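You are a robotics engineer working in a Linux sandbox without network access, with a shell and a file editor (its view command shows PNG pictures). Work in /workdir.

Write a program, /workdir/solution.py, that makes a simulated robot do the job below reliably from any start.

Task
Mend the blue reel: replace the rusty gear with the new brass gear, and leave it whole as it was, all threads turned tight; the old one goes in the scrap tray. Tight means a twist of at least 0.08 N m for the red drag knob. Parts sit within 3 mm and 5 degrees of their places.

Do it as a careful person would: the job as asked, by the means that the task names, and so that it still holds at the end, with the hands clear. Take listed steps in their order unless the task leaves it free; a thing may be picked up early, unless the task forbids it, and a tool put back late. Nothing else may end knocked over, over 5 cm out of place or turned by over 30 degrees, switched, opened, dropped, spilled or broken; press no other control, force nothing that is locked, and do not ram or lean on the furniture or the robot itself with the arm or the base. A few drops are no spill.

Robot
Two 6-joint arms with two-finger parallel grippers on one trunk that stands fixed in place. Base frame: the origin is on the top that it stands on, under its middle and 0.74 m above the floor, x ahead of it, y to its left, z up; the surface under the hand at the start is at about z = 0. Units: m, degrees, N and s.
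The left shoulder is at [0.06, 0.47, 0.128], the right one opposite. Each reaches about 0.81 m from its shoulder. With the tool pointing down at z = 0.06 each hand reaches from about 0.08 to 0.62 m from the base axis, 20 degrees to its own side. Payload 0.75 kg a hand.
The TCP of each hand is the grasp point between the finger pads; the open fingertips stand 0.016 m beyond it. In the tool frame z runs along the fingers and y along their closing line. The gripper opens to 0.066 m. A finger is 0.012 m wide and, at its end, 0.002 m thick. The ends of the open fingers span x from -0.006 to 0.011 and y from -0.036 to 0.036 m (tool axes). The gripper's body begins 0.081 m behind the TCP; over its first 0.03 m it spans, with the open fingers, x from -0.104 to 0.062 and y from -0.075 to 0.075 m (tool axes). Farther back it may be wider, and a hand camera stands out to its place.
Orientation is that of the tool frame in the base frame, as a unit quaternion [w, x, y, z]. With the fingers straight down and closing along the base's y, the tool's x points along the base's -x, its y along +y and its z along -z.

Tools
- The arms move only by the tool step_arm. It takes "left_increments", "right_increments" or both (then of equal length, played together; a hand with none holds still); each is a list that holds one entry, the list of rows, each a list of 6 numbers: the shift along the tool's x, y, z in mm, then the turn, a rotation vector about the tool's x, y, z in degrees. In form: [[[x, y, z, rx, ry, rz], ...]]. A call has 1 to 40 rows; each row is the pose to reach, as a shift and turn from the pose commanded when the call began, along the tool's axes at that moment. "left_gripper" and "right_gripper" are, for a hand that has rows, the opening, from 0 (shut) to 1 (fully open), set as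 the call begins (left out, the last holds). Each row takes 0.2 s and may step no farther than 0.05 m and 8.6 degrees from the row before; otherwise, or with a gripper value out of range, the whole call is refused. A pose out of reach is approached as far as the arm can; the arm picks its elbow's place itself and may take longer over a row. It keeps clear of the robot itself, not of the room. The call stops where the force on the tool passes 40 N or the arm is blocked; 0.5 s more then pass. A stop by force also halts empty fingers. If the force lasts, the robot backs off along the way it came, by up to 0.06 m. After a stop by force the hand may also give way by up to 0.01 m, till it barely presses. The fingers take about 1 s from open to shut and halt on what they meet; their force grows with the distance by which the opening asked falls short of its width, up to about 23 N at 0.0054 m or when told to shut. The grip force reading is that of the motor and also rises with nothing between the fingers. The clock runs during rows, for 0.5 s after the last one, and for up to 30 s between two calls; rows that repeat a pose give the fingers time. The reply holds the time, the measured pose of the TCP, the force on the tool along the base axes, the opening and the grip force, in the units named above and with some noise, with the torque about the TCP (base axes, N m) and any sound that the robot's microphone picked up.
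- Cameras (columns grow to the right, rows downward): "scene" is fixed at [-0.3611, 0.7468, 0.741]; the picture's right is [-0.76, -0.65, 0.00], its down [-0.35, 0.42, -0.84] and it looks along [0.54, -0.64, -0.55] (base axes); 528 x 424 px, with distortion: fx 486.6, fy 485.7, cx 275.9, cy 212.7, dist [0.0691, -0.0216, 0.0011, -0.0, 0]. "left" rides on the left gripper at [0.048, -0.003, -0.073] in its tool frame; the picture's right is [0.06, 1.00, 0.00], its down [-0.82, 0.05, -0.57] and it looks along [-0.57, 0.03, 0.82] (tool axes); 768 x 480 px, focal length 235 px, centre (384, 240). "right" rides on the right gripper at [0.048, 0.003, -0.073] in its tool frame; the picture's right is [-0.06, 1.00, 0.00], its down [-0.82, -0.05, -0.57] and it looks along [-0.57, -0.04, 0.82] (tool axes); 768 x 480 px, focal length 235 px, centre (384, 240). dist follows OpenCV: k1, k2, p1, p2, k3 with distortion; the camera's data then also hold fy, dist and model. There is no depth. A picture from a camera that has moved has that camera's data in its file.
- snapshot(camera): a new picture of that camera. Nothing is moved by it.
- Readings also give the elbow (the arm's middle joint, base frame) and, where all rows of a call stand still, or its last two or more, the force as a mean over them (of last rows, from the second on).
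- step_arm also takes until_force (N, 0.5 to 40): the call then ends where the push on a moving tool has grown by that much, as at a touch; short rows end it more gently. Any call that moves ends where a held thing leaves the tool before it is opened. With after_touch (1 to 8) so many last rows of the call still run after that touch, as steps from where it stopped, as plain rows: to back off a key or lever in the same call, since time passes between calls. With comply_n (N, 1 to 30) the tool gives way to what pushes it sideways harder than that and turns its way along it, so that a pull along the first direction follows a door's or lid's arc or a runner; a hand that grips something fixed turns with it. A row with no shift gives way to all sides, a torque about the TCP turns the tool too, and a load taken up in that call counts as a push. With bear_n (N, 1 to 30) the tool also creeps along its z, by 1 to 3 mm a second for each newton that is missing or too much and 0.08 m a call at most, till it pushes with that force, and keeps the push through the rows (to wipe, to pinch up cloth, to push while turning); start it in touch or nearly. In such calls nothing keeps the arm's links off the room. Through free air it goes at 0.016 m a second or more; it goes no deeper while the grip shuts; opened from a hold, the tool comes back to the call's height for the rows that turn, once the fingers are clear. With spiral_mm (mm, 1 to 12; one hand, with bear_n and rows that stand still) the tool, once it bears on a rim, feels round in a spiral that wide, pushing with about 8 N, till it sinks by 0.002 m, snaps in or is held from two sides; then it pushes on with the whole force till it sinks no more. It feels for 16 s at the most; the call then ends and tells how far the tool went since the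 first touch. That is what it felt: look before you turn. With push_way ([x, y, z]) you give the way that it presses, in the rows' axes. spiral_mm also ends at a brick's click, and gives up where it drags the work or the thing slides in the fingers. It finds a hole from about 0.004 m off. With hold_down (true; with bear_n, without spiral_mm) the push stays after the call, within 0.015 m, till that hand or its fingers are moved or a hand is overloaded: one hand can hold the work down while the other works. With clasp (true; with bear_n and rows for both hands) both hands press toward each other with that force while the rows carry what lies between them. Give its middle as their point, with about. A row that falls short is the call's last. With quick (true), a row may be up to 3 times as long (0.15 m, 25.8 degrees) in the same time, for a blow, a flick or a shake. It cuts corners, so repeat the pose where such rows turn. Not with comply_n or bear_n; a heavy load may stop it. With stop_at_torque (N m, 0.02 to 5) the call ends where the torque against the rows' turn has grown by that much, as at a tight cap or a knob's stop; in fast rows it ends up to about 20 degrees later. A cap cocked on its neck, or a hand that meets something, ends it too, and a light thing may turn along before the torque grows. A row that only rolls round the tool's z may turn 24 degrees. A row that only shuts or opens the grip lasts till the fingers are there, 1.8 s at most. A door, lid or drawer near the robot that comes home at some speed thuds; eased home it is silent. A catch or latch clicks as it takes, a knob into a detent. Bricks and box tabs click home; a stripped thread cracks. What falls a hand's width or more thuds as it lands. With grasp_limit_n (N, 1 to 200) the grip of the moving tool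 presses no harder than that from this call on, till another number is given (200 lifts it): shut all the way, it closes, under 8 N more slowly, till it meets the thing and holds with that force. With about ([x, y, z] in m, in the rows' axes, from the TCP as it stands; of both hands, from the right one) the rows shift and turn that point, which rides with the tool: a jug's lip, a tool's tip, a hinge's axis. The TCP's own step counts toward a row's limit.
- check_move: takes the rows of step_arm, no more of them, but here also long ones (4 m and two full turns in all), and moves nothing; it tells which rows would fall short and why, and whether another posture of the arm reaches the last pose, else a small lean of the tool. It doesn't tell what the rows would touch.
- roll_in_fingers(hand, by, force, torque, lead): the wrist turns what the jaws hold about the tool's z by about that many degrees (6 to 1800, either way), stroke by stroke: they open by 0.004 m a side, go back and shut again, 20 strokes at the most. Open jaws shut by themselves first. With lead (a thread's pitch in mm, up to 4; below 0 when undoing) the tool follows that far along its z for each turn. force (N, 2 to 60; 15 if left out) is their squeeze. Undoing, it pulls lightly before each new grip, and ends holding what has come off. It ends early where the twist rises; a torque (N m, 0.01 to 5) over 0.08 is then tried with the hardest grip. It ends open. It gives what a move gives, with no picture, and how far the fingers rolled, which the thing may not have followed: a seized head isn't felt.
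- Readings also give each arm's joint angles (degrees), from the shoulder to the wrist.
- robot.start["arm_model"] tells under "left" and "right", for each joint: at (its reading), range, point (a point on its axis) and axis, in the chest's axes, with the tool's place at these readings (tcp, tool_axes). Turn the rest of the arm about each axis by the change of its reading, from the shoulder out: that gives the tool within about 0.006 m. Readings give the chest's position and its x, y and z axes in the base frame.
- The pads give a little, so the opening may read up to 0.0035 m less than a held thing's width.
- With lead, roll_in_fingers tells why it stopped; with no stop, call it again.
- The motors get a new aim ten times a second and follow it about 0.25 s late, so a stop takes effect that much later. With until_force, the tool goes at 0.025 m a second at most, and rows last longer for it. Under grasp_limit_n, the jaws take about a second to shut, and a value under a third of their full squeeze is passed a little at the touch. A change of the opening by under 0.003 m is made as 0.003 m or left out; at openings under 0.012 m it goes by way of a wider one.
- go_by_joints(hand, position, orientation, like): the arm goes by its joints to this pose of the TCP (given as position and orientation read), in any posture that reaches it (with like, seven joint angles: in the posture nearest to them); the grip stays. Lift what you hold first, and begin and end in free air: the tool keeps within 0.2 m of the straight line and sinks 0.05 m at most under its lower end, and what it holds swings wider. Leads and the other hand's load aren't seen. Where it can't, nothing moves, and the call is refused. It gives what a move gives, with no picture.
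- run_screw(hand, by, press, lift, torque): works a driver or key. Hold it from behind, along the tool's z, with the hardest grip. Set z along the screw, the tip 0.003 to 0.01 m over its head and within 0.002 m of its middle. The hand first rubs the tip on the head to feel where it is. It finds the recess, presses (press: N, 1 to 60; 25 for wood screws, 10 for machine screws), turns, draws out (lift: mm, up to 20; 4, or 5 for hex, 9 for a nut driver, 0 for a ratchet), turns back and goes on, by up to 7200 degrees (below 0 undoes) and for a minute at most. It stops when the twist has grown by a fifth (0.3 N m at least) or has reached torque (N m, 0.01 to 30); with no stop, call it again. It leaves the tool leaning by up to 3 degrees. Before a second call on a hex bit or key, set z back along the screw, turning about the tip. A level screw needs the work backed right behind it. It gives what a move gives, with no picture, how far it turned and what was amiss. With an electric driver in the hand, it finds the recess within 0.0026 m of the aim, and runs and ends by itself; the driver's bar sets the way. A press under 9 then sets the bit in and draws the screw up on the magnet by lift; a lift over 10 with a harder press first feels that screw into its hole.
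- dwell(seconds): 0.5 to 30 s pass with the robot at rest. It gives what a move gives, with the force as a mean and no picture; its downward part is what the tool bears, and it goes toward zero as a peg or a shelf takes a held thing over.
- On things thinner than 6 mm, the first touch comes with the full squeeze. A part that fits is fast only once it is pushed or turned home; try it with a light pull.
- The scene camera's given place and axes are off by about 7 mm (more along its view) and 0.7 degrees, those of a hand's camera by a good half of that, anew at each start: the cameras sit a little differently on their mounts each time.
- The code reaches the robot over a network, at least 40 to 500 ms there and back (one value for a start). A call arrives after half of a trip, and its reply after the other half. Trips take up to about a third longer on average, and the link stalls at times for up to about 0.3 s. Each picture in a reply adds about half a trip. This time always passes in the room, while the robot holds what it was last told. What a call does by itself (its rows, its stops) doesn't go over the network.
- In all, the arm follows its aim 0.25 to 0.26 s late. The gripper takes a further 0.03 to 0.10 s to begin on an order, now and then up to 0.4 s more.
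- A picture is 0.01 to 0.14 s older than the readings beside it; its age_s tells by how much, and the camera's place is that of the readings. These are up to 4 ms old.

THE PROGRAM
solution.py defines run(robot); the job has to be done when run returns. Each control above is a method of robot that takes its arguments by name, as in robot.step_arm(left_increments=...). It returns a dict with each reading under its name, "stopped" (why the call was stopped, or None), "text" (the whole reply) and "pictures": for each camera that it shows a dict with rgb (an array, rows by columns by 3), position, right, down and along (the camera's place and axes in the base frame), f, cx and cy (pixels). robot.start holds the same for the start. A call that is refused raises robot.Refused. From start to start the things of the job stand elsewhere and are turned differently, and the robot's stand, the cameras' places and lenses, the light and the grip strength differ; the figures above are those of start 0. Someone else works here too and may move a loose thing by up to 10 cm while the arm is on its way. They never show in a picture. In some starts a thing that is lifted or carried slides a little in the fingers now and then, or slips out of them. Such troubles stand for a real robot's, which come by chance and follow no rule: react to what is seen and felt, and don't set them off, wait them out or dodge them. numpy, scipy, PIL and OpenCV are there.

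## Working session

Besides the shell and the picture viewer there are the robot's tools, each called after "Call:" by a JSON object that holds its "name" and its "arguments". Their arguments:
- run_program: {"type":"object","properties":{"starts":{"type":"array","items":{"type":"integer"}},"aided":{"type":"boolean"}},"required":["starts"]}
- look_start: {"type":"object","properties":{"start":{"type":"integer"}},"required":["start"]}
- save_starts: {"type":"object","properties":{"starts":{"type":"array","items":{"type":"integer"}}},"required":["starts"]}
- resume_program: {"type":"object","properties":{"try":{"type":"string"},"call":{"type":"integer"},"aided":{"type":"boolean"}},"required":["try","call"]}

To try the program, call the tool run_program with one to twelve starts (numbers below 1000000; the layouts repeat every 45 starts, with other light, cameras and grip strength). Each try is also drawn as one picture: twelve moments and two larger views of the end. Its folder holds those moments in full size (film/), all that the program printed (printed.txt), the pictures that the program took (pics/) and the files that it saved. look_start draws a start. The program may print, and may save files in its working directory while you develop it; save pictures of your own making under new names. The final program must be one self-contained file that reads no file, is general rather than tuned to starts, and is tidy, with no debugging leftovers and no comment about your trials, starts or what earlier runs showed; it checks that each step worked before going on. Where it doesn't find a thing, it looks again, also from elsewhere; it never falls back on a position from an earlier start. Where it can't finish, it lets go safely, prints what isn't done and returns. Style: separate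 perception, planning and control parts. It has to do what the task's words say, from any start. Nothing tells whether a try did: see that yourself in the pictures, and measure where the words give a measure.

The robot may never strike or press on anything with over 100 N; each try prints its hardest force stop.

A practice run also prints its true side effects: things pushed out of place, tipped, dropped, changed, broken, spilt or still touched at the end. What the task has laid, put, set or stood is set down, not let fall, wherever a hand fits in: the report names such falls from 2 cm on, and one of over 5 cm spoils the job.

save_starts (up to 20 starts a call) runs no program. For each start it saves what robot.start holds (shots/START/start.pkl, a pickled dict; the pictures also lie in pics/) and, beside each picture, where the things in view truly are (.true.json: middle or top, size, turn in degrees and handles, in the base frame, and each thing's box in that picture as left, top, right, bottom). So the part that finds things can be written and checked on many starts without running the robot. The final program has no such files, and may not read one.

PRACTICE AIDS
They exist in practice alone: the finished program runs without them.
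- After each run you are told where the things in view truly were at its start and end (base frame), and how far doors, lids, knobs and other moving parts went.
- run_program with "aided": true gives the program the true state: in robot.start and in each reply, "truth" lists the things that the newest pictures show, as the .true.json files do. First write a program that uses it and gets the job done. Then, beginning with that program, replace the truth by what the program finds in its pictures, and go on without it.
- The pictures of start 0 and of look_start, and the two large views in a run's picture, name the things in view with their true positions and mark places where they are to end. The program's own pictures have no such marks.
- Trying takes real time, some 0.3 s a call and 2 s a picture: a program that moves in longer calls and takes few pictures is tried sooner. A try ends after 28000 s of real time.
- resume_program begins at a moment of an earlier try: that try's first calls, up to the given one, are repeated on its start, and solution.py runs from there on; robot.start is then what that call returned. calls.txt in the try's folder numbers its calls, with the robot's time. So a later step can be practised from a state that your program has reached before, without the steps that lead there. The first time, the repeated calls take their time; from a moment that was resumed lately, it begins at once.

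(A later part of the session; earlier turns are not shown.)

```bash
cd /workdir && ls src && wc -l src/*.py && cat src/a_geometry.py src/b_views.py
```

```text
a_geometry.py
b_views.py
c_parts.py
c_table.py
d_plan.py
e_hand.py
f_worker.py
g_job.py
  147 src/a_geometry.py
  261 src/b_views.py
  151 src/c_parts.py
  108 src/c_table.py
  104 src/d_plan.py
  239 src/e_hand.py
  348 src/f_worker.py
   32 src/g_job.py
 1390 total
"""Replace the rusty gear of the fishing reel with the brass one.

Lengths are in metres and angles in degrees unless a name says otherwise.
Poses are 4 x 4 matrices in the base frame.
"""
from dataclasses import dataclass

import cv2
import numpy as np
import scipy.sparse as sparse
from scipy.ndimage import distance_transform_edt, map_coordinates, maximum_filter
from scipy.spatial.transform import Rotation

# =============================================================================
# Geometry
# =============================================================================

MM = 0.001
UP = np.array([0.0, 0.0, 1.0])
inv = np.linalg.inv


class Trouble(Exception):
    """A step could not be done."""


def unit(v):
    return v / np.linalg.norm(v, axis=-1, keepdims=True)


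def turn(axis, angle):
    return Rotation.from_euler(axis, angle, degrees=True).as_matrix()


def nearest_rotation(matrix):
    u, _, v = np.linalg.svd(matrix)
    return u @ v


def make_pose(rotation, position):
    pose = np.eye(4)
    pose[:3, :3], pose[:3, 3] = rotation, position
    return pose


def pose_of(step):
    """The pose for a shift in mm and a rotation vector in degrees."""
    return make_pose(Rotation.from_rotvec(step[3:], degrees=True).as_matrix(), np.asarray(step[:3]) * MM)


def step_of(pose):
    """The shift in mm and the rotation vector in degrees of a pose."""
    return np.r_[pose[:3, 3] / MM, Rotation.from_matrix(pose[:3, :3]).as_rotvec(degrees=True)]


def difference(to, start):
    """Shift (mm) and turn (degrees) from one pose to another, along the base axes."""
    return step_of(make_pose(to[:3, :3] @ start[:3, :3].T, to[:3, 3] - start[:3, 3]))


def displaced(pose, step):
    """The pose moved by a shift (mm) and a turn (degrees) along the base axes."""
    change = pose_of(step)
    return make_pose(change[:3, :3] @ pose[:3, :3], pose[:3, 3] + change[:3, 3])


def raised(pose, height):
    return make_pose(pose[:3, :3], pose[:3, 3] + height * UP)


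def upright(position):
    return make_pose(np.eye(3), position)


def tilt_of(pose):
    return np.degrees(np.arccos(np.clip(pose[2, 2], -1, 1)))


def apply(pose, points):
    return np.asarray(points) @ pose[:3, :3].T + pose[:3, 3]


def pointing_down(position, heading, pitch=0.0, roll=0.0):
    """A tool pose with the fingers down and the hand's camera facing the heading."""
    rotation = turn('z', heading) @ turn('y', pitch) @ turn('x', roll) @ np.diag([-1.0, 1.0, -1.0])
    return make_pose(rotation, position)


def heading_of(pose):
    return np.degrees(np.arctan2(-pose[1, 0], -pose[0, 0]))


def cross_matrices(v):
    zero = np.zeros(len(v))
    return np.stack([zero, -v[:, 2], v[:, 1], v[:, 2], zero, -v[:, 0], -v[:, 1], v[:, 0], zero], 1).reshape(-1, 3, 3)


class Chain:
    """The kinematics of one arm's six moving joints."""

    def __init__(self, start, side):
        model = start['arm_model'][side]
        chest = make_pose(nearest_rotation(np.array(start['chest axes']).T), start['chest position'])
        self.moving = [j for j, (low, high) in enumerate(model['range']) if high > low]
        self.home = np.array(model['at'])[self.moving]
        self.limits = np.array(model['range'])[self.moving]
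        self.points = apply(chest, np.array(model['point'])[self.moving])
        self.axes = unit(np.array(model['axis'])[self.moving]) @ chest[:3, :3].T
        self.tool = chest @ make_pose(nearest_rotation(np.array(model['tool_axes']).T), model['tcp'])
        self.shoulder = self.points[1]

    def pose_and_jacobian(self, joints):
        """The tool's pose, and its shift (mm) and turn (degrees) per degree of each joint."""
        frame, points, axes = np.eye(4), [], []
        for point, axis, angle in zip(self.points, self.axes, np.radians(joints - self.home)):
            points.append(apply(frame, point))
            axes.append(frame[:3, :3] @ axis)
            rotation = cv2.Rodrigues(axis * angle)[0]
            frame = frame @ make_pose(rotation, point - rotation @ point)
        pose = frame @ self.tool
        shifts = np.radians(np.cross(axes, pose[:3, 3] - np.array(points))) / MM
        return pose, np.r_[shifts.T, np.array(axes).T]

    def pose(self, joints):
        return self.pose_and_jacobian(joints)[0]

    def solve(self, pose, guess):
        """The joint angles near the guess that reach the pose, or None."""
        joints = np.array(guess, float)
        for _ in range(40):
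            now, jacobian = self.pose_and_jacobian(joints)
            miss = difference(pose, now)
            if np.abs(miss).max() < 0.002:
                inside = (joints > self.limits[:, 0]) & (joints < self.limits[:, 1])
                return joints if inside.all() else None
            change = np.linalg.lstsq(jacobian, miss, rcond=1e-6)[0]
            joints += change * min(1.0, 15 / np.abs(change).max())
        return None

    def refine(self, joints, pose):
        """Joint angles that agree best with the rounded angles and the pose of one reading."""
        now, jacobian = self.pose_and_jacobian(joints)
        weights = 1 / np.array([0.12] * 3 + [0.06] * 3)
        matrix = np.r_[jacobian * weights[:, None], np.eye(6) / 0.04]
        return joints + np.linalg.lstsq(matrix, np.r_[difference(pose, now) * weights, np.zeros(6)], rcond=None)[0]


# =============================================================================
# Perception: cameras and the calibration of an arm from its own pictures
# =============================================================================

class ArmModel:
    """How an arm and its camera truly stand, given what the motors read."""

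    # How large the errors usually are: the camera's slip on its mount (mm, degrees), the joints' offsets.
    USUAL_ERRORS = np.array([2.5, 2.5, 3.5, 0.35, 0.35, 0.35, 0.01, 2.0, 2.0, 2.5, 2.5, 2.5])

    def __init__(self, chain):
        self.chain = chain
        self.errors = np.zeros(len(self.USUAL_ERRORS))

    @property
    def offsets(self):
        return self.errors[6:12]

    def tool(self, joints):
        return self.chain.pose(joints + self.offsets)

    def joints_for(self, pose, guess):
        joints = self.chain.solve(pose, guess + self.offsets)
        return None if joints is None else joints - self.offsets

    def mount(self, view, errors):
        """The camera's pose in the tool frame."""
        return inv(self.chain.pose(view.joints)) @ view.read_pose @ pose_of(errors[:6])

    def camera(self, view, errors):
        return self.chain.pose(view.joints + errors[6:12]) @ self.mount(view, errors)


class View:
    """One picture with the pose of its camera."""

    def __init__(self, picture, joints):
        self.rgb = picture['rgb']
        axes = np.stack([picture['right'], picture['down'], picture['along']], 1)
        self.read_pose = make_pose(nearest_rotation(axes), picture['position'])
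        self.pose = self.read_pose
        self.joints = joints
        self.tool = None
        self.blurred = {}
        self.focal = np.array([picture['f'], picture.get('fy', picture['f'])])
        self.centre = np.array([picture['cx'], picture['cy']]) - 0.5
        self.distortion = np.array(picture.get('dist', np.zeros(5)), float)

    def correct(self, model):
        self.pose = model.camera(self, model.errors)
        self.tool = model.tool(self.joints)
        return self

    @property
    def position(self):
        return self.pose[:3, 3]

    def log_colours(self, blur):
        """The logarithms of the colours, whose differences don't depend on the light, and their spread."""
        if blur not in self.blurred:
            logs = np.log(cv2.GaussianBlur(self.rgb.astype(np.float32), (0, 0), blur) + 12)
            self.blurred[blur] = np.dstack([logs, logs.std(-1) * np.float32(1.7)])
        return self.blurred[blur]

    def project(self, points):
        return self.pixels_of((np.asarray(points) - self.position) @ self.pose[:3, :3])

    def pixels_of(self, local):
        """The pixels of points given in the camera's own axes."""
        flat = local[..., :2] / np.maximum(local[..., 2:], 1e-4)
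        if self.distortion.any():
            square = np.minimum((flat ** 2).sum(-1, keepdims=True), 1.5)
            flat = flat * (1 + self.distortion[0] * square + self.distortion[1] * square ** 2)
        return flat * self.focal + self.centre

    def rays(self, pixels):
        bent = (np.asarray(pixels, float) - self.centre) / self.focal
        flat = bent
        for _ in range(4 if self.distortion.any() else 0):
            square = (flat ** 2).sum(-1, keepdims=True)
            flat = bent / (1 + self.distortion[0] * square + self.distortion[1] * square ** 2)
        return unit(np.concatenate([flat, np.ones(flat.shape[:-1] + (1,))], -1) @ self.pose[:3, :3].T)

    def on_level(self, pixels, height):
        """Where the rays through the pixels meet the level plane at this height."""
        rays = self.rays(pixels)
        return self.position + rays * (height - self.position[2]) / np.minimum(rays[..., 2:], -1e-3)

    def sample(self, image, points):
        """The values of an image of this view at the points; zero for those out of sight."""
        pixels = self.project(points)
        inside = self.contains(pixels)
        columns, rows = np.moveaxis(np.where(inside[..., None], pixels, 0).round().astype(int), -1, 0)
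        return image[rows, columns] * inside

    def contains(self, pixels, margin=2):
        rows, columns = self.rgb.shape[:2]
        return ((pixels >= margin) & (pixels <= np.array([columns, rows]) - 1 - margin)).all(-1)


def meeting_point(origins, rays):
    """The point nearest to all rays, and the angle in degrees by which the rays spread."""
    across = np.eye(3) - rays[:, :, None] * rays[:, None, :]
    spread = np.degrees(np.sqrt(max(np.linalg.eigvalsh(across.mean(0))[0], 0)))
    return np.linalg.solve(across.sum(0) + 1e-9 * np.eye(3), np.einsum('nij,nj->i', across, origins)), spread


def finger_shadow(views):
    """The pixels that stay dark in all views: the hand's own open fingers."""
    greys = np.stack([cv2.GaussianBlur(cv2.cvtColor(v.rgb, cv2.COLOR_RGB2GRAY), (0, 0), 1) for v in views])
    brightest = np.percentile(greys, 90, axis=0)
    return brightest < 0.45 * np.median(brightest[:len(brightest) // 3])


FINGERTIPS = np.array([[3, -33, 16], [3, 33, 16]]) * MM     # the middle of each open finger's end


def find_fingertips(views, mount):
    """The pixels at which the ends of the open fingers show."""
    greys = np.stack([cv2.cvtColor(v.rgb, cv2.COLOR_RGB2GRAY) for v in views]).astype(np.float32)
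    brightness = cv2.GaussianBlur(np.percentile(greys, 80, axis=0).astype(np.float32), (0, 0), 0.7)
    found = []
    for tip, side in zip(FINGERTIPS, (-1, 1)):
        corners = tip + np.array([[5, 8.9 * side, -7.3], [5, 0, 0], [-5, 0, 0], [-7.7, 0, -17]]) * MM
        outline = views[0].pixels_of(apply(inv(mount), corners))
        along = np.diff(outline, axis=0)
        probes = (outline[:-1, None] + along[:, None] * np.linspace(0.1, 0.9, 12)[:, None]).reshape(-1, 2)
        outward = np.repeat(side * unit(along[:, ::-1] * [-1, 1]), 12, axis=0)
        shift = np.zeros(2)
        for reach, step in ((36, 1.0), (1.5, 0.1)):
            steps = np.arange(-reach, reach + step, step)
            shifts = shift + np.stack(np.meshgrid(steps, steps), -1).reshape(-1, 2)
            outside, inside = (map_coordinates(brightness, (shifts[:, None] + probes + way * outward).T[::-1], order=1)
                               for way in (1, -1))
            shift = shifts[np.sqrt(np.maximum(outside - inside, 0)).sum(0).argmax()]
        found.append(views[0].pixels_of(apply(inv(mount), tip)) + shift)
    return np.array(found)


def find_features(view, hidden):
    grey = cv2.cvtColor(view.rgb, cv2.COLOR_RGB2GRAY)
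    grey = cv2.convertScaleAbs(grey, alpha=float(np.clip(235 / np.percentile(grey, 98), 1, 3)))
    sift = cv2.SIFT_create(nfeatures=1500, contrastThreshold=0.012, enable_precise_upscale=True)
    keys, marks = sift.detectAndCompute(grey, (~hidden).astype(np.uint8))
    if marks is None:
        return np.zeros((0, 2)), np.zeros(0), np.zeros((0, 128), np.float32)
    marks = np.sqrt(marks / (marks.sum(1, keepdims=True) + 1e-9))
    return np.array([k.pt for k in keys]), np.array([k.size for k in keys]), marks


def match_features(first, second, features_1, features_2, slack):
    """Pairs of like features whose rays meet within the slack (pixels)."""
    if min(len(features_1[0]), len(features_2[0])) < 2:
        return []
    rays_1, rays_2 = first.rays(features_1[0]), second.rays(features_2[0])
    baseline = unit(second.position - first.position + 1e-9)
    off_plane = np.abs(unit(np.cross(baseline, rays_1)) @ rays_2.T) * first.focal[0]
    diverging = (rays_2 @ baseline)[None] > (rays_1 @ baseline)[:, None] + slack / first.focal[0]
    likeness = np.where((off_plane < slack) & ~diverging, features_1[2] @ features_2[2].T, 0)
    best = likeness.argmax(1)
    runner_up, winner = np.sqrt(np.maximum(2 - 2 * np.partition(likeness, -2, axis=1)[:, -2:], 0)).T
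    good = (winner < 0.75 * runner_up) & (winner < 0.45) & (likeness.argmax(0)[best] == np.arange(len(best)))
    return list(zip(np.nonzero(good)[0], best[good]))


def link_features(views, features, slack):
    """Points seen in three or more views, and the sightings (view, point, column, row, size)."""
    first = np.cumsum([0] + [len(f[0]) for f in features])
    links = [(first[i] + a, first[j] + b) for i in range(len(views)) for j in range(i)
             for a, b in match_features(views[i], views[j], features[i], features[j], slack)]
    links = np.array(links, int).reshape(-1, 2)
    graph = sparse.coo_matrix((np.ones(len(links)), links.T), shape=(first[-1], first[-1]))
    labels = sparse.csgraph.connected_components(graph, directed=False)[1]
    seen_in = np.repeat(np.arange(len(views)), np.diff(first))
    pixels, sizes = (np.concatenate([f[k] for f in features]) for k in (0, 1))
    rays = np.concatenate([v.rays(f[0]) for v, f in zip(views, features)])
    origins = np.array([v.position for v in views])[seen_in]
    points, sightings = [], []
    for label in np.nonzero(np.bincount(labels) >= 3)[0]:
        track = np.nonzero(labels == label)[0]
        track = track[np.bincount(seen_in[track])[seen_in[track]] == 1]
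        if len(track) < 3:
            continue
        point, spread = meeting_point(origins[track], rays[track])
        if spread > 1.5 and (((point - origins[track]) * rays[track]).sum(1) > 0.04).all():
            sightings += [(seen_in[k], len(points), *pixels[k], sizes[k]) for k in track]
            points.append(point)
    return np.array(points).reshape(-1, 3), np.array(sightings).reshape(-1, 5)


def block_matrix(blocks, columns, count):
    """A sparse matrix with one block in each block row."""
    return sparse.bsr_matrix((blocks, columns, np.arange(len(blocks) + 1)),
                             shape=(len(blocks) * blocks.shape[1], count * blocks.shape[2])).tocsr()


def adjust_bundle(model, views, points, sightings, fingertips, tolerance):
    """Fit the arm's errors and the points to the sightings; returns the points that fit."""
    view_of, point_of = sightings[:, 0].astype(int), sightings[:, 1].astype(int)
    sharpness = 1 / (0.3 * np.maximum(sightings[:, 4] / 3, 1))
    focal, centre = views[0].focal, views[0].centre
    count = len(model.errors)
    spread = np.r_[model.USUAL_ERRORS, np.tile(JIT, len(views))]
    unknowns = np.r_[model.errors, np.zeros(6 * len(views))]

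    def fingertip_miss(errors):
        return (views[0].pixels_of(apply(inv(model.mount(views[0], errors)), FINGERTIPS)) - fingertips).ravel() / TIPSIG

    nudged = model.errors + np.eye(count) / 100
    slopes = [[difference(model.camera(v, errors), model.camera(v, model.errors)) * 100 for errors in nudged]
              for v in views]
    to_poses = sparse.hstack([sparse.csr_matrix(np.transpose(slopes, (0, 2, 1)).reshape(-1, count)),
                              sparse.identity(6 * len(views))]).tocsr()
    to_tips = np.zeros((4, len(unknowns)))
    to_tips[:, :count] = np.transpose([(fingertip_miss(errors) - fingertip_miss(model.errors)) * 100 for errors in nudged])
    for round_ in range(16):
        poses = np.array([displaced(model.camera(v, unknowns[:count]), jitter)
                          for v, jitter in zip(views, unknowns[count:].reshape(-1, 6))])[view_of]
        arm = points[point_of] - poses[:, :3, 3]
        local = np.einsum('nji,nj->ni', poses[:, :3, :3], arm)
        depth = np.maximum(local[:, 2:], 0.01)
        miss = local[:, :2] / depth * focal + centre - sightings[:, 2:4]
        scale = max(0.5, tolerance * 0.65 ** round_)
        weight = sharpness / np.sqrt(1 + (miss ** 2).sum(1) / scale ** 2)
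        slope = np.concatenate([np.broadcast_to(np.eye(2), (len(arm), 2, 2)), (-local[:, :2] / depth)[..., None]], 2)
        by_point = (slope * (focal * weight[:, None] / depth)[..., None]) @ poses[:, :3, :3].transpose(0, 2, 1)
        by_pose = np.concatenate([-by_point * MM, np.radians(by_point @ cross_matrices(arm))], 2)
        a = block_matrix(by_pose, view_of, len(views)) @ to_poses
        b = block_matrix(by_point, point_of, len(points))
        residual = (miss * weight[:, None]).ravel()
        firmness = np.zeros((len(points), 3, 3))
        np.add.at(firmness, point_of, by_point.transpose(0, 2, 1) @ by_point)
        firmness += np.eye(3) * (100 + 1e-6 * np.trace(firmness, axis1=1, axis2=2))[:, None, None]
        looseness = block_matrix(inv(firmness), np.arange(len(points)), len(points))
        coupling, pull = a.T @ b, b.T @ residual
        normal = (a.T @ a - coupling @ looseness @ coupling.T).toarray() + to_tips.T @ to_tips + np.diag(spread ** -2)
        gradient = (a.T @ residual - coupling @ (looseness @ pull) + to_tips.T @ fingertip_miss(unknowns[:count])
                    + unknowns / spread ** 2)
        change = -np.linalg.solve(normal, gradient)
        unknowns += change
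        points = points - (looseness @ (pull + coupling.T @ change)).reshape(-1, 3)
    model.errors = unknowns[:count]
    model.info = dict(jit=unknowns[count:].reshape(-1,6), rms=np.median(np.linalg.norm(miss,axis=1)), tips=fingertip_miss(model.errors), sp=np.sqrt(np.diag(inv(normal)))[:count], cost=np.log(1+(miss**2).sum(1)/.25).mean())
    return points[np.bincount(point_of, np.linalg.norm(miss, axis=1) < 0.8, len(points)) >= 3]

JIT=[0.15] * 3 + [0.02] * 3
TIPSIG=0.4

def calibrate(model, views):
    """Learn the arm's errors from overlapping views with open fingers; returns the points seen."""
    hidden = cv2.dilate(finger_shadow(views).astype(np.uint8), np.ones((9, 9), np.uint8)) > 0
    features = [find_features(view, hidden) for view in views]
    fingertips = find_fingertips(views, model.mount(views[0], np.zeros(6)))
    for slack in (20, 2):
        points, sightings = link_features([v.correct(model) for v in views], features, slack)
        if len(points) < 20:
            return points
        points = adjust_bundle(model, views, points, sightings, fingertips, slack)
    for view in views:
        view.correct(model)
    return points
```

```bash
cd /workdir && cat src/c_parts.py src/c_table.py
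```

```text
# =============================================================================
# Perception: round parts, found by fitting their outlines to pictures
# =============================================================================

# Cues: weights for the logarithms of red, green and blue, and for colourfulness.
RED = np.array([0.7, -1.0, 0.3, 0.0])
YELLOW = np.array([0.3, 0.7, -1.0, 0.0])
GOLD = np.array([0.4, 0.6, -0.5, 0.0])
RUST = np.array([0.8, -0.4, -0.6, 0.0])
DARK = np.array([-1.0, -1.0, -1.0, 0.0]) / 3
GREY = np.array([0.0, 0.0, 0.0, -1.5])


@dataclass
class Ring:
    """A circle on a part (mm, from its foot) across which the colour changes."""
    radius: float
    height: float
    cue: object = None      # the tint that is stronger inside than outside; None for any change
    side: int = 0           # +1 or -1 if only the half near to or far from the camera shows
    thin: bool = False      # a line of that tint, not an edge
    ragged: float = 0.0     # how far teeth stand out from the circle
    weight: float = 1.0

    def probes(self, facing, pixel, count):
        """Points inside the outline, and for each of them those outside; facing is the camera's direction."""
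        spread = np.radians(75 if self.side else 180 - 180 / count)
        angles = np.arctan2(facing[1], facing[0]) + np.pi * (self.side < 0) + np.linspace(-spread, spread, count)
        outward = np.c_[np.cos(angles), np.sin(angles), 0 * angles]
        points = (self.radius * outward + self.height * UP) * MM
        across = unit(np.cross(facing, np.cross(UP, outward)))
        across = across * np.sign((across * outward).sum(1, keepdims=True)) * pixel + outward * self.ragged * MM
        if self.thin:
            return points, [points - 1.8 * across, points + 1.8 * across]
        return points - across, [points + across]


@dataclass
class Flanks:
    """The two straight outlines of an upright cylinder (mm)."""
    radius: float
    low: float
    high: float
    cue: object = None
    weight: float = 1.0

    def probes(self, facing, pixel, count):
        outward = unit(np.cross(UP, facing)) * np.repeat([-1, 1], count // 2)[:, None]
        points = (self.radius * outward + np.tile(np.linspace(self.low, self.high, count // 2), 2)[:, None] * UP) * MM
        return points - outward * pixel, [points + outward * pixel]


def outline_scores(outlines, view, feet, rotations, reach, count=36):
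    """How well the outlines fit a view, from 0 to 1, for each place of the foot; reach is in pixels."""
    colours = view.log_colours(0.6 * reach)
    offset = view.position - feet.mean(0)
    pixel = reach * max(offset @ -view.pose[:3, 2], 0.03) / view.focal[0]
    facing = unit(offset) @ rotations.mean(0)

    def colours_at(points):
        pixels = view.project(feet[:, None] + points @ rotations.transpose(0, 2, 1)).astype(np.float32)
        return cv2.remap(colours, pixels, None, cv2.INTER_LINEAR)

    total = 0
    for outline in outlines:
        inside, outsides = outline.probes(facing, pixel, count)
        changes = colours_at(inside) - np.array([colours_at(outside) for outside in outsides])
        change = np.linalg.norm(changes[..., :3], axis=-1) / 2 if outline.cue is None else changes @ outline.cue
        change = change.min(0)
        total += outline.weight * (change / (np.abs(change) + 0.25)).mean(1)
    return total / sum(outline.weight for outline in outlines) * view.contains(view.project(feet), 8)


def disc_grid(radius, step):
    steps = np.arange(-np.ceil(radius / step), np.ceil(radius / step) + 1) * step
    grid = np.stack(np.meshgrid(steps, steps, [0.0]), -1).reshape(-1, 3)
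    return grid[np.linalg.norm(grid, axis=1) <= radius]


def search_outlines(outlines, views, centre, radius, witnesses):
    """The place on the level of the centre that fits best in so many of the views, and its score."""
    best = (-1, centre)
    patch = disc_grid(0.043, 2 * MM)
    patch = patch[np.abs(patch).max(1) < 0.031]
    for middle in centre + disc_grid(radius + 0.03, 0.06):
        scores = [outline_scores(outlines, view, middle + patch, np.eye(3)[None], 1.8, 14)
                  for view in views if view.contains(view.project(middle), -20)]
        if len(scores) >= witnesses:
            scores = np.sort(scores, axis=0)[-witnesses:].mean(0)
            best = max(best, (scores.max(), middle + patch[scores.argmax()]), key=lambda entry: entry[0])
    return best[1], best[0]


def fit_outlines(outlines, views, guess, radius, height_spread=0.0, tilt_spread=0.0):
    """The pose of a part whose foot is within the radius of the guessed pose, and how well it fits."""
    foot, rotation = guess[:3, 3], guess[:3, :3]

    def scores_of(steps, reach):
        tilts = Rotation.from_rotvec(np.c_[steps[:, 3:], 0 * steps[:, 3]], degrees=True).as_matrix()
        feet, rotations = foot + steps[:, :3] @ rotation.T, rotation @ tilts
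        return np.mean([outline_scores(outlines, view, feet, rotations, reach) for view in views], 0), feet, rotations

    pixel = min(np.linalg.norm(view.position - foot) for view in views) / views[0].focal[0]
    grid = np.pad(disc_grid(radius, 1.5 * pixel), ((0, 0), (0, 2)))
    grid = np.concatenate([grid + [0, 0, level * height_spread, 0, 0] for level in ((-1, 0, 1) if height_spread else (0,))])
    best = grid[scores_of(grid, 1.6)[0].argmax()]
    shape = np.diag([1.5 * pixel, 1.5 * pixel, height_spread / 2, tilt_spread, tilt_spread])
    random = np.random.default_rng(0)
    for round_ in range(18 if tilt_spread else 10):
        draws = random.standard_normal((100, 5)) @ shape.T
        steps = best + np.r_[draws, -draws]
        leaders = steps[np.argsort(-scores_of(steps, 1.6 if round_ < 3 else 1.0)[0])[:30]]
        values, axes = np.linalg.eigh((leaders - best).T @ (leaders - best) / len(leaders))
        best, shape = leaders.mean(0), axes * np.sqrt(np.maximum(values, 0)) * 1.15
    score, feet, rotations = scores_of(best[None], 1.0)
    return make_pose(rotations[0], feet[0]), score[0]


@dataclass(frozen=True, eq=False)
class Part:
    """A part of the reel. Heights count from its foot."""
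    name: str
    radius: float
    height: float
    hold: float         # the height at which the pads take it
    seat: float         # how far below the shaft's tip its foot lies when fitted
    mouth: float        # the height at which its bore begins
    outlines: tuple
    good_fit: float     # the score from which its outlines count as seen

    @property
    def opening(self):
        return min(2 * self.radius + 0.018, 0.066)


KNOB = Part('drag knob', 0.019, 0.019, 0.007, 0.011, 0.0,
            (Ring(18.8, 1, RED, side=1), Ring(18.8, 5, RED, side=-1)), 0.35)
SPOOL = Part('spool', 0.0285, 0.052, 0.039, 0.063, 0.022,
             (Ring(3.4, 52, DARK), Ring(28.2, 51.3, YELLOW, side=-1)), 0.3)
BEARING = Part('bearing', 0.0085, 0.008, 0.0065, 0.049, 0.0,
               (Ring(6.1, 8, RED, thin=True, weight=3), Ring(8.4, 7.5, side=-1)), 0.17)
RUSTY_GEAR = Part('rusty gear', 0.012, 0.011, 0.0075, 0.060, 0.0,
                  (Ring(3.1, 11, DARK), Ring(11.5, 8, RUST, ragged=0.9, weight=1.5)), 0.25)
BRASS_GEAR = Part('brass gear', 0.012, 0.011, 0.0075, 0.060, 0.0,
                  (Ring(3.1, 11, DARK), Ring(12, 8, GOLD, ragged=0.9, weight=1.5)), 0.4)

# The outlines of the shaft, counted from its tip: bare, and with the spool on.
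BARE_SHAFT = (Flanks(2.8, -36, -2, GREY), Flanks(2.8, -36, -2), Ring(2.4, -0.7, GREY, side=-1))
SHAFT_IN_SPOOL = (Flanks(2.8, -10, -2, GREY), Ring(2.4, -0.7, GREY, side=-1), Ring(28.2, -11.7, YELLOW, side=-1))


# =============================================================================
# Perception: the bench, its free room and the tray
# =============================================================================

def tints(view):
    colours = view.log_colours(1.0)
    return colours[..., 0:2] - colours[..., 1:3]


def leaning_board(points):
    """The points that lie on one leaning plane, such as the leaflet's face, and its upward normal; or None."""
    points = points[(points[:, 2] > 0.015) & (np.abs(points).max(1) < 0.7)]
    if len(points) < 15:
        return None
    a, b, c = points[np.random.default_rng(0).integers(len(points), size=(3, 600))]
    normals = unit(np.cross(b - a, c - a) + [1e-12, 0, 0])
    on_plane = np.abs(normals @ points.T - (normals * a).sum(1, keepdims=True)) < 4 * MM
    on_plane &= (np.abs(np.abs(normals[:, 2:]) - 0.45) < 0.3)
    face = points[on_plane[on_plane.sum(1).argmax()]]
    if len(face) < 15:
        return None
    normal = np.linalg.svd(face - face.mean(0), full_matrices=False)[2][2]
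    return face, normal * np.sign(normal[2])


class Bench:
    """What a hand's views show of the bench. The room in front of bare wood or mat is free."""

    UNSEEN, WOOD, MAT, PLAIN, OTHER = range(5)
    TRAY_SIZE, TRAY_FLOOR, TRAY_HEIGHT = np.array([0.12, 0.10]), 0.004, 0.022

    def __init__(self, views, points):
        self.fingers = cv2.dilate(finger_shadow(views).astype(np.uint8), np.ones((9, 9), np.uint8)) > 0
        samples = np.concatenate([tints(view)[::6, ::6][view.rgb[::6, ::6].mean(-1) > 70] for view in views])
        self.neutral = np.zeros(2)      # the tint that grey things have in this camera
        for reach in (0.18, 0.12, 0.08, 0.08, 0.06):
            near = np.linalg.norm(samples - self.neutral, axis=1) < reach
            self.neutral = np.median(samples[near], axis=0) if near.any() else self.neutral
        self.sights = [(view, self.label(view)) for view in views]
        heights = points[np.abs(points[:, 2]) < 0.01, 2]
        self.level = np.median(np.r_[heights, 0.002, 0.002])
        self.board = leaning_board(points)

    def label(self, view):
        """What each pixel shows: wood, mat, something plain grey or something else."""
        red, yellow = np.moveaxis(tints(view) - self.neutral, -1, 0)
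        wood = (red > 0.1) & (red < 0.42) & (yellow > 0.08) & (yellow < 0.42) & (np.abs(yellow - red) < 0.16)
        mat = (red < -0.15) & (yellow > 0.03) & (yellow < 0.35)
        bare = cv2.morphologyEx((wood | mat).astype(np.uint8), cv2.MORPH_CLOSE, np.ones((5, 5), np.uint8))
        bare = cv2.morphologyEx(bare, cv2.MORPH_OPEN, np.ones((9, 9), np.uint8)) > 0
        plain = (np.hypot(red, yellow) < 0.2) & (view.rgb.mean(-1) > 55)
        return np.select([self.fingers, bare & (red < 0), bare, plain],
                         [self.UNSEEN, self.MAT, self.WOOD, self.PLAIN], self.OTHER).astype(np.uint8)

    def add(self, view):
        self.sights.append((view, self.label(view)))

    def seen_at(self, points):
        return np.array([view.sample(labels, points) for view, labels in self.sights])

    def is_bare(self, points):
        return np.isin(self.seen_at(points), (self.WOOD, self.MAT)).any(0)

    def solid_cells(self, grid):
        """Which points of a grid (x, y, height) may be filled: never seen through, and standing or hiding bench."""
        floor = self.is_bare(grid[:, :, 0])
        cell = grid[1, 1, 0, :2] - grid[0, 0, 0, :2]
        free, hiding = np.zeros((2,) + grid.shape[:3], bool)
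        for view, labels in self.sights:
            seen = view.sample(labels, grid)
            free |= np.isin(seen, (self.WOOD, self.MAT))
            other = seen >= self.PLAIN
            behind = view.on_level(view.project(grid[other]), self.level)[:, :2]
            hiding[other] |= map_coordinates(floor, ((behind - grid[0, 0, 0, :2]) / cell).T, order=0)
        if self.board:      # no bench shows behind the room over its face
            face, normal = self.board
            ahead = (grid - face.mean(0)) @ normal
            near = np.linalg.norm(grid[:, :, :1, :2] - face[:, :2], axis=-1).min(-1) < 0.13
            free |= (ahead > 0.006) & (near & (ahead[:, :, 0] < 0.02))[..., None]
        solid = ~free
        for level in range(1, grid.shape[2]):
            overhang = maximum_filter(solid[:, :, level - 1], 21 if grid[0, 0, level, 2] < 0.14 else 3)
            solid[:, :, level] &= solid[:, :, level - 1] | (overhang & hiding[:, :, level])
        return solid

    def is_wood(self, points):
        seen = self.seen_at(points)
        return (seen == self.WOOD).sum(0) > 2 * (seen == self.MAT).sum(0)

    def find_tray(self, views, around, reach, reel):
        """The middle of the tray's floor: a grey oblong with bare bench round it; and how well it fits."""
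        cell = 3 * MM
        steps = np.arange(-reach - 0.1, reach + 0.1, cell)
        grid = np.stack(np.meshgrid(around[0] + steps, around[1] + steps, self.level + self.TRAY_HEIGHT / 2), -1)[:, :, 0]
        seen = np.array([view.sample(self.label(view), grid) for view in views])
        plain, known = (seen == self.PLAIN).sum(0), np.isin(seen, (self.WOOD, self.MAT, self.PLAIN)).sum(0)
        greyness = ((2 * plain - known) / np.maximum(known, 1)).astype(np.float32)
        offsets = np.stack(np.meshgrid(*[np.arange(-33, 34) * cell] * 2), -1)
        scores = []
        for angle in range(0, 180, 6):
            beyond = (np.abs(offsets @ turn('z', angle)[:2, :2]) - self.TRAY_SIZE / 2).max(-1)
            inside, rim = (beyond < 0) & (beyond > -0.03), (beyond > 0) & (beyond < 0.015)
            scores.append(cv2.filter2D(greyness, -1, (inside / inside.sum() - rim / rim.sum()) / 2))
        scores = np.max(scores, 0) * (np.linalg.norm(grid[..., :2] - reel[:2], axis=-1) > 0.08)
        best = np.unravel_index(scores.argmax(), scores.shape)
        return np.r_[grid[best][:2], self.level + self.TRAY_FLOOR], scores[best]
```

```bash
cd /workdir && cat src/d_plan.py src/e_hand.py
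```

```text
# =============================================================================
# Planning: grasps and places with room for the hand
# =============================================================================

PAD = np.array([1.5, 0.0, 11.0]) * MM       # the point between the pads that takes a part, in the tool frame
HOVER = 0.06


class Room:
    """How far each place over the bench is from the things that stand on it."""

    CORNER, CELL, SHAPE = np.array([-0.15, -0.75, 0.008]), np.array([0.006, 0.006, 0.01]), (130, 250, 28)

    def __init__(self, bench):
        self.grid = self.CORNER + np.moveaxis(np.indices(self.SHAPE), 0, -1) * self.CELL
        self.solid = bench.solid_cells(self.grid)
        self.distances = None

    def update(self, freed=(), taken=()):
        """Work out the distances with some upright cylinders (foot, radius, height) left out or added."""
        solid = self.solid.copy()
        for value, cylinders in ((False, freed), (True, taken)):
            for foot, radius, height in cylinders:
                inside = np.linalg.norm(self.grid[:, :, 0, :2] - foot[:2], axis=-1) < radius
                solid[inside[..., None] & (self.grid[..., 2] < foot[2] + height)] = value
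        outside, inside = (distance_transform_edt(cells, sampling=self.CELL) for cells in (~solid, solid))
        self.distances = np.where(solid, self.CELL[0] / 2 - inside, outside - self.CELL[0] / 2)

    def clearance(self, points):
        """The least distance of a cloud of points, or of each of several, from anything; below zero inside."""
        cells = np.moveaxis((points - self.CORNER) / self.CELL, -1, 0)
        above = np.maximum(cells[2] - self.SHAPE[2] + 1, 0) * self.CELL[2]
        return (map_coordinates(self.distances, cells, order=1, mode='nearest') + above).min(-1)


def hand_hull(gap):
    """Points on the fingers and on the underside of the gripper's body, in the tool frame."""
    fingers = [[x, side * (gap / 2 + thickness), 0.016 - depth]
               for depth in (0.0, 0.015, 0.03, 0.045, 0.06, 0.078) for side in (-1, 1)
               for x in (-0.004 - 0.17 * depth, 0.009 + 0.17 * depth) for thickness in (0.002, 0.003 + 0.45 * depth)]
    body = [[x, y, z] for x in np.linspace(-0.104, 0.062, 8) for y in np.linspace(-0.075, 0.075, 7)
            for z in (-0.081, -0.115) if z > -0.1 or abs(y) > 0.07 or x < -0.1 or x > 0.06]
    return np.array(fingers + body)


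def grasp_pose(part, pose, heading, lean):
    """The tool pose that holds a part standing at this pose."""
    rotation = pose[:3, :3] @ pointing_down(np.zeros(3), heading, -lean)[:3, :3]
    return make_pose(rotation, apply(pose, part.hold * UP) - rotation @ PAD)


def choose_grasp(hand, room, part, pose, leans, spins=np.arange(-160, 161, 16)):
    """The reachable grasp with the most room, and its lean; earlier leans are preferred."""
    hull, bearing = hand_hull(part.opening), hand.bearing(pose[:3, 3])
    options = []
    for rank, lean in enumerate(leans):
        for spin in spins:
            grasp = grasp_pose(part, pose, bearing + spin, lean)
            clearance = room.clearance(apply(grasp, hull))
            merit = min(clearance, 0.025) + min(clearance, 0.006) * 4 - abs(spin) * 6e-5 - 0.022 * (rank > 0) - rank * MM
            options.append((merit, grasp, lean))
    for _, grasp, lean in sorted(options, key=lambda option: -option[0]):
        if hand.can_reach(grasp) and hand.can_reach(raised(grasp, HOVER)):
            return grasp, lean
    raise Trouble(f'the {hand.side} hand cannot reach the {part.name}')


def choose_place(hand, room, bench, part, lean, near):
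    """A grasp pose that sets the part on bare wood with room round it, not far from a point; and the part's foot."""
    feet = np.r_[hand.chain.shoulder[:2], bench.level] + disc_grid(0.37, 0.012)
    feet = feet[(feet[:, 0] > 0.04) & (feet[:, 0] < 0.4)]
    angles = np.radians(np.arange(0, 360, 30))
    rim = np.c_[np.cos(angles), np.sin(angles), 0 * angles]
    feet = feet[bench.is_wood(feet[:, None] + rim * (part.radius + 0.012)).all(1)]
    own_room = room.clearance(feet[:, None] + rim * part.radius)
    feet, own_room = feet[own_room > 0.008], own_room[own_room > 0.008]
    bearings, options = np.array([hand.bearing(foot) for foot in feet]), []
    for heading in range(-180, 180, 15):
        hull = apply(grasp_pose(part, np.eye(4), heading, lean), hand_hull(part.opening))
        clearance = np.minimum(room.clearance(feet[:, None] + hull), own_room)
        spin = np.abs((heading - bearings + 180) % 360 - 180)
        merit = (np.minimum(clearance, 0.022) + 0.3 * np.minimum(own_room, 0.045) - 4e-5 * spin
                 - 0.02 * np.linalg.norm((feet - near)[:, :2], axis=1))
        options += [(merit[k], heading, feet[k]) for k in np.nonzero((clearance > 0.004) & (spin < 150))[0]]
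    for _, heading, foot in sorted(options, key=lambda option: -option[0])[:1500]:
        grasp = grasp_pose(part, upright(foot), heading, lean)
        if hand.can_reach(grasp) and hand.can_reach(raised(grasp, HOVER)):
            return grasp, foot
    raise Trouble(f'there is no free place for the {part.name}')


def choose_viewpoints(hand, room, grasp):
    """Poses over a grasp from which the part is seen from two sides and, last, from the middle."""
    hull, middle = hand_hull(hand.FULL_GAP), raised(grasp, HOVER)
    enough = min(room.clearance(apply(middle, hull)), 0.01)
    poses = [upright(turn('z', heading_of(grasp) + angle) @ [0.042, 0, 0.015]) @ middle
             for angle in (90, -90, 135, -135, 45, -45, 180, 0)]
    poses = [pose for pose in poses if room.clearance(apply(pose, hull)) >= enough and hand.can_reach(pose)]
    if not poses:
        return [raised(middle, 0.05), middle]
    farthest = max(poses, key=lambda pose: np.linalg.norm(pose[:3, 3] - poses[0][:3, 3]))
    return [poses[0], farthest, middle]


# =============================================================================
# Control: one arm with its gripper and camera
# =============================================================================

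WAIST, SHOULDER, ELBOW, FOREARM, WRIST, ROLL = range(6)


def eased(count):
    """Parts of a way, one for each row, that start and end gently."""
    parts = np.arange(1, count + 1) / count
    return parts - 0.7 * np.sin(2 * np.pi * parts) / (2 * np.pi)


class Hand:
    """Moves an arm to true poses, making up for the friction of its joints."""

    FULL_GAP = 0.066
    TRAVEL_HEIGHT = 0.25

    def __init__(self, robot, side):
        self.robot, self.side = robot, side
        self.chain = Chain(robot.start, side)
        self.model = ArmModel(self.chain)
        self.note(robot.start)
        self.aim = self.chain.pose(self.joints)     # the pose last commanded, in the motors' terms
        self.aim_known = False

    def note(self, reply):
        w, x, y, z = reply[self.side + '_orientation']
        read = make_pose(Rotation.from_quat([x, y, z, w]).as_matrix(), reply[self.side + '_position'])
        self.joints = self.chain.refine(np.array(reply[self.side + '_joint angles'])[self.chain.moving], read)
        self.gap = reply[self.side + '_finger_gap']
        self.reply = reply

    @property
    def pose(self):
        return self.model.tool(self.joints)

    @property
    def position(self):
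        return self.pose[:3, 3]

    @property
    def twist(self):
        """The torque (N m) with which the tool turns clockwise, as seen from above."""
        return -np.array(self.reply[self.side + '_ft_torque']) @ self.pose[:3, 2]

    def look(self):
        picture = self.robot.snapshot(camera=self.side)['pictures'][self.side]
        return View(picture, self.joints).correct(self.model)

    # ---- kinematics

    def bearing(self, point):
        """The heading at which the wrist stands straight over this point."""
        offset = np.asarray(point)[:2] - self.chain.shoulder[:2]
        return np.degrees(np.arctan2(offset[1], offset[0]))

    def over(self, position, lean=0.0, spin=0.0, sway=0.0):
        """The pose at this position with the fingers leaning away from the shoulder, then spun about themselves."""
        return pointing_down(position, self.bearing(position), -lean, sway) @ pose_of([0, 0, 0, 0, 0, spin])

    def solve(self, pose):
        """The joint angles of the usual posture for a pose, or None."""
        bearing = self.bearing(pose[:3, 3])
        spin = (bearing - heading_of(pose) + 180) % 360 - 180
        joints = self.model.joints_for(pose, np.array([bearing, 10, 90, 0, 75, spin]))
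        if joints is None or (np.minimum(joints - self.chain.limits[:, 0], self.chain.limits[:, 1] - joints) < 3).any():
            return None
        return joints if abs(joints[FOREARM]) < 70 and joints[ELBOW] > 25 else None

    def can_reach(self, pose):
        return self.solve(pose) is not None

    def solve_leaning(self, pose):
        """Joint angles for a pose, with the fingers leaning more or less if it cannot be reached as it is."""
        across = turn('z', self.bearing(pose[:3, 3]))[:, 1]
        for lean in (0, 8, -8, 16, -16, 24, -24, 32, -32, 42, -42, 55):
            joints = self.solve(displaced(pose, np.r_[0, 0, 0, across * lean]))
            if joints is not None:
                return joints
        raise Trouble(f'the {self.side} hand cannot reach {pose[:3, 3].round(3)}')

    def line(self, start, end, pace, guess):
        """Joint angles along a straight line; pace is the mean way a row."""
        step, path = difference(end, start), [guess]
        for part in eased(int(np.ceil(max(np.linalg.norm(step[:3]) * MM / pace, np.linalg.norm(step[3:]) / 4.5))) + 1):
            path.append(self.model.joints_for(displaced(start, step * part), path[-1]))
            if path[-1] is None:
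                raise Trouble(f'the {self.side} hand cannot go straight to {end[:3, 3].round(3)}')
        return path[1:]

    def sweep(self, waypoints):
        """Joint angles that pass evenly from one waypoint to the next."""
        places = np.array([self.chain.pose(joints)[:3, 3] for joints in waypoints])
        rows = np.maximum(np.linalg.norm(np.diff(places, axis=0), axis=1) / 0.027,
                          np.abs(np.diff(waypoints, axis=0)).max(1) / 5.5)
        marks = np.r_[0, np.cumsum(rows + 1e-6)]
        at = eased(int(np.ceil(marks[-1])) + 1) * marks[-1]
        return list(np.transpose([np.interp(at, marks, angles) for angles in np.transpose(waypoints)]))

    def column(self, pose, height):
        """Joint angles at steps straight over a pose, up to a height."""
        rise = height - pose[2, 3]
        count = int(np.ceil(rise / 0.04)) if rise > 2 * MM else 0
        return [self.solve_leaning(raised(pose, rise * step / count)) for step in range(1, count + 1)]

    def arc_to(self, carried, target, free):
        """The joint angles that bring a point riding with the tool onto the target, by the free joints alone."""
        joints = self.joints.copy()
        for _ in range(4):
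            pose, jacobian = self.chain.pose_and_jacobian(joints + self.model.offsets)
            point = apply(pose, carried)
            slopes = jacobian[:3] + np.radians(np.cross(jacobian[3:].T, point - pose[:3, 3])).T / MM
            joints[free] += np.linalg.lstsq(slopes[:, free], (target - point) / MM, rcond=None)[0]
        return joints

    # ---- commands

    def aim_for(self, joints, way=0.0):
        """The aim that leaves the joints at these angles; way is +1, -1 or 0 as each rises, sinks or rests."""
        lever = np.radians(np.linalg.norm((self.chain.pose(joints)[:3, 3] - self.chain.shoulder)[:2])) / MM
        rising = np.array([-0.18, 0.105 * lever - 0.62, -0.13, -0.18, -0.22, -0.20])
        sinking = np.array([0.16, 0.27 * lever + 0.30, 0.82, 0.17, 0.25, 0.22])
        return self.chain.pose(joints - (rising + sinking) / 2 - way * (rising - sinking) / 2)

    def anchor(self):
        """Command a whole pose in free air, so that later rows count from a known one."""
        aim = self.aim_for(self.joints)
        x, y, z, w = Rotation.from_matrix(aim[:3, :3]).as_quat()
        try:
            self.note(self.robot.go_by_joints(hand=self.side, position=aim[:3, 3].tolist(), orientation=[w, x, y, z],
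                                              like=self.reply[self.side + '_joint angles']))
        except self.robot.Refused:
            return
        self.aim, self.aim_known = aim, True

    def send(self, aims, gap=None, **options):
        """Play the aims as rows, split as the robot demands; returns whether a stop that was asked for came."""
        rows, last = [], self.aim
        for aim in aims:
            step = step_of(inv(last) @ aim)
            longest_turn = 23.6 if np.abs(step[:5]).max() < 1e-6 else 8.4
            parts = int(np.ceil(max(np.linalg.norm(step[:3]) / 48, np.linalg.norm(step[3:]) / longest_turn, 1)))
            rows += [last @ pose_of(step * part / parts) for part in range(1, parts + 1)]
            last = aim
        if gap is not None:
            options[self.side + '_gripper'] = float(np.clip(gap / self.FULL_GAP, 0, 1))
        for first in range(0, len(rows), 40):
            batch = rows[first:first + 40]
            options[self.side + '_increments'] = [[step_of(inv(self.aim) @ aim).tolist() for aim in batch]]
            self.note(self.robot.step_arm(**options))
            self.aim = batch[-1]
            if self.reply['stopped']:
                self.aim, self.aim_known = self.aim_for(self.joints), False
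                if 'stop_at_torque' in options:
                    return True
                raise Trouble(f"the {self.side} arm was stopped: {self.reply['stopped']}")
        return False

    def play(self, path, **options):
        """Follow joint angles, leading each moving joint by its lag; a joint with next to no way rests."""
        aims, reached, way = [], self.joints, np.zeros(6)
        for joints in path:
            moving = (np.abs(joints - reached) > 0.08) | ((joints - reached) * way > 0)
            way = np.where(moving, np.sign(joints - reached), way)
            reached = np.where(moving, joints, reached)
            aims.append(self.aim_for(reached, way))
        self.send(aims, **options)

    def move(self, *poses, pace=0.022, **options):
        """Go through the poses in straight lines."""
        path, start = [], self.pose
        for pose in poses:
            path += self.line(start, pose, pace, path[-1] if path else self.joints)
            start = pose
        self.play(path, **options)

    def rise(self, height=TRAVEL_HEIGHT, **options):
        waypoints = self.column(self.pose, height)
        if waypoints:
            self.play(self.sweep([self.joints] + waypoints), **options)

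    def travel(self, pose, height=TRAVEL_HEIGHT, **options):
        """Go up, across at a height that clears everything, and down to a pose in free air."""
        if not self.aim_known:
            self.rise(height)
            self.anchor()
        up = [self.joints] + self.column(self.pose, height)
        down = self.column(pose, height)[::-1] + [self.solve_leaning(pose)]
        self.play([joints for leg in (up, [up[-1], down[0]], down) if len(leg) > 1 for joints in self.sweep(leg)], **options)
        if np.linalg.norm(self.model.tool(down[-1])[:3, 3] - self.position) > 3 * MM:
            self.anchor()

    def reach(self, pose, tolerance, **options):
        """Come down to a pose; after a miss, come down again with the miss allowed for."""
        goal = pose
        self.move(goal, pace=0.012, **options)
        for _ in range(3):
            miss = difference(pose, self.pose)[:3]
            if np.linalg.norm(miss) * MM < tolerance:
                return
            if np.linalg.norm(miss) > 6:
                raise Trouble(f'something is in the way of the {self.side} hand')
            goal = displaced(goal, np.r_[0.8 * miss, 0, 0, 0])
            self.move(raised(goal, 0.014), goal, pace=0.007)

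    def set_gap(self, gap, relax=False):
        """Open or shut the fingers while the arm rests; with relax it stops pressing."""
        self.send([self.aim_for(self.joints) if relax else self.aim] * (2 if gap else 3), gap=gap)

    def roll_to(self, angle, step=23.5, **options):
        """Turn the wrist alone to this reading, which grows clockwise as seen from above."""
        way = angle - self.joints[ROLL]
        angles = np.linspace(0, way, int(np.ceil(abs(way) / step)) + 2)[1:]
        return self.send([self.aim @ pose_of([0, 0, 0, 0, 0, a]) for a in angles], **options)

    def line_up(self, carried, target, tolerance=0.45 * MM):
        """Set waist and wrist so that the shoulder alone lowers a carried point onto the target.

        Joints stick and then jump, so each setting is made with a run-up and is checked by the readings."""
        run_up, lever = np.array([0.9, 0, 0, 0, -1.6, 0]), np.array([7.5, 0, 0, 0, 3.7, 0]) * MM
        trim = np.zeros(6)
        for attempt in range(8):
            wanted = self.arc_to(carried, target, [WAIST, SHOULDER, WRIST])
            amiss = np.abs((self.joints - wanted) * lever) > tolerance * (1 + 0.15 * max(attempt - 3, 0))
            if not amiss.any():
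                return
            goal, way = np.where(amiss, wanted + trim, self.joints), np.sign(run_up) * amiss
            self.send([self.aim_for(goal - run_up * amiss, -way)] * 2
                      + [self.aim_for(goal - run_up * amiss * left, way) for left in (0.55, 0.2, 0.05, 0)])
            trim -= 0.6 * np.clip(self.joints - wanted, -0.5, 0.5) * amiss

    def dip(self, carried, target):
        """Lower a carried point toward the target by the shoulder alone; returns the height that it gets to."""
        self.play(np.linspace(self.joints, self.arc_to(carried, target, [SHOULDER]), 6)[1:])
        return apply(self.pose, carried)[2]
```

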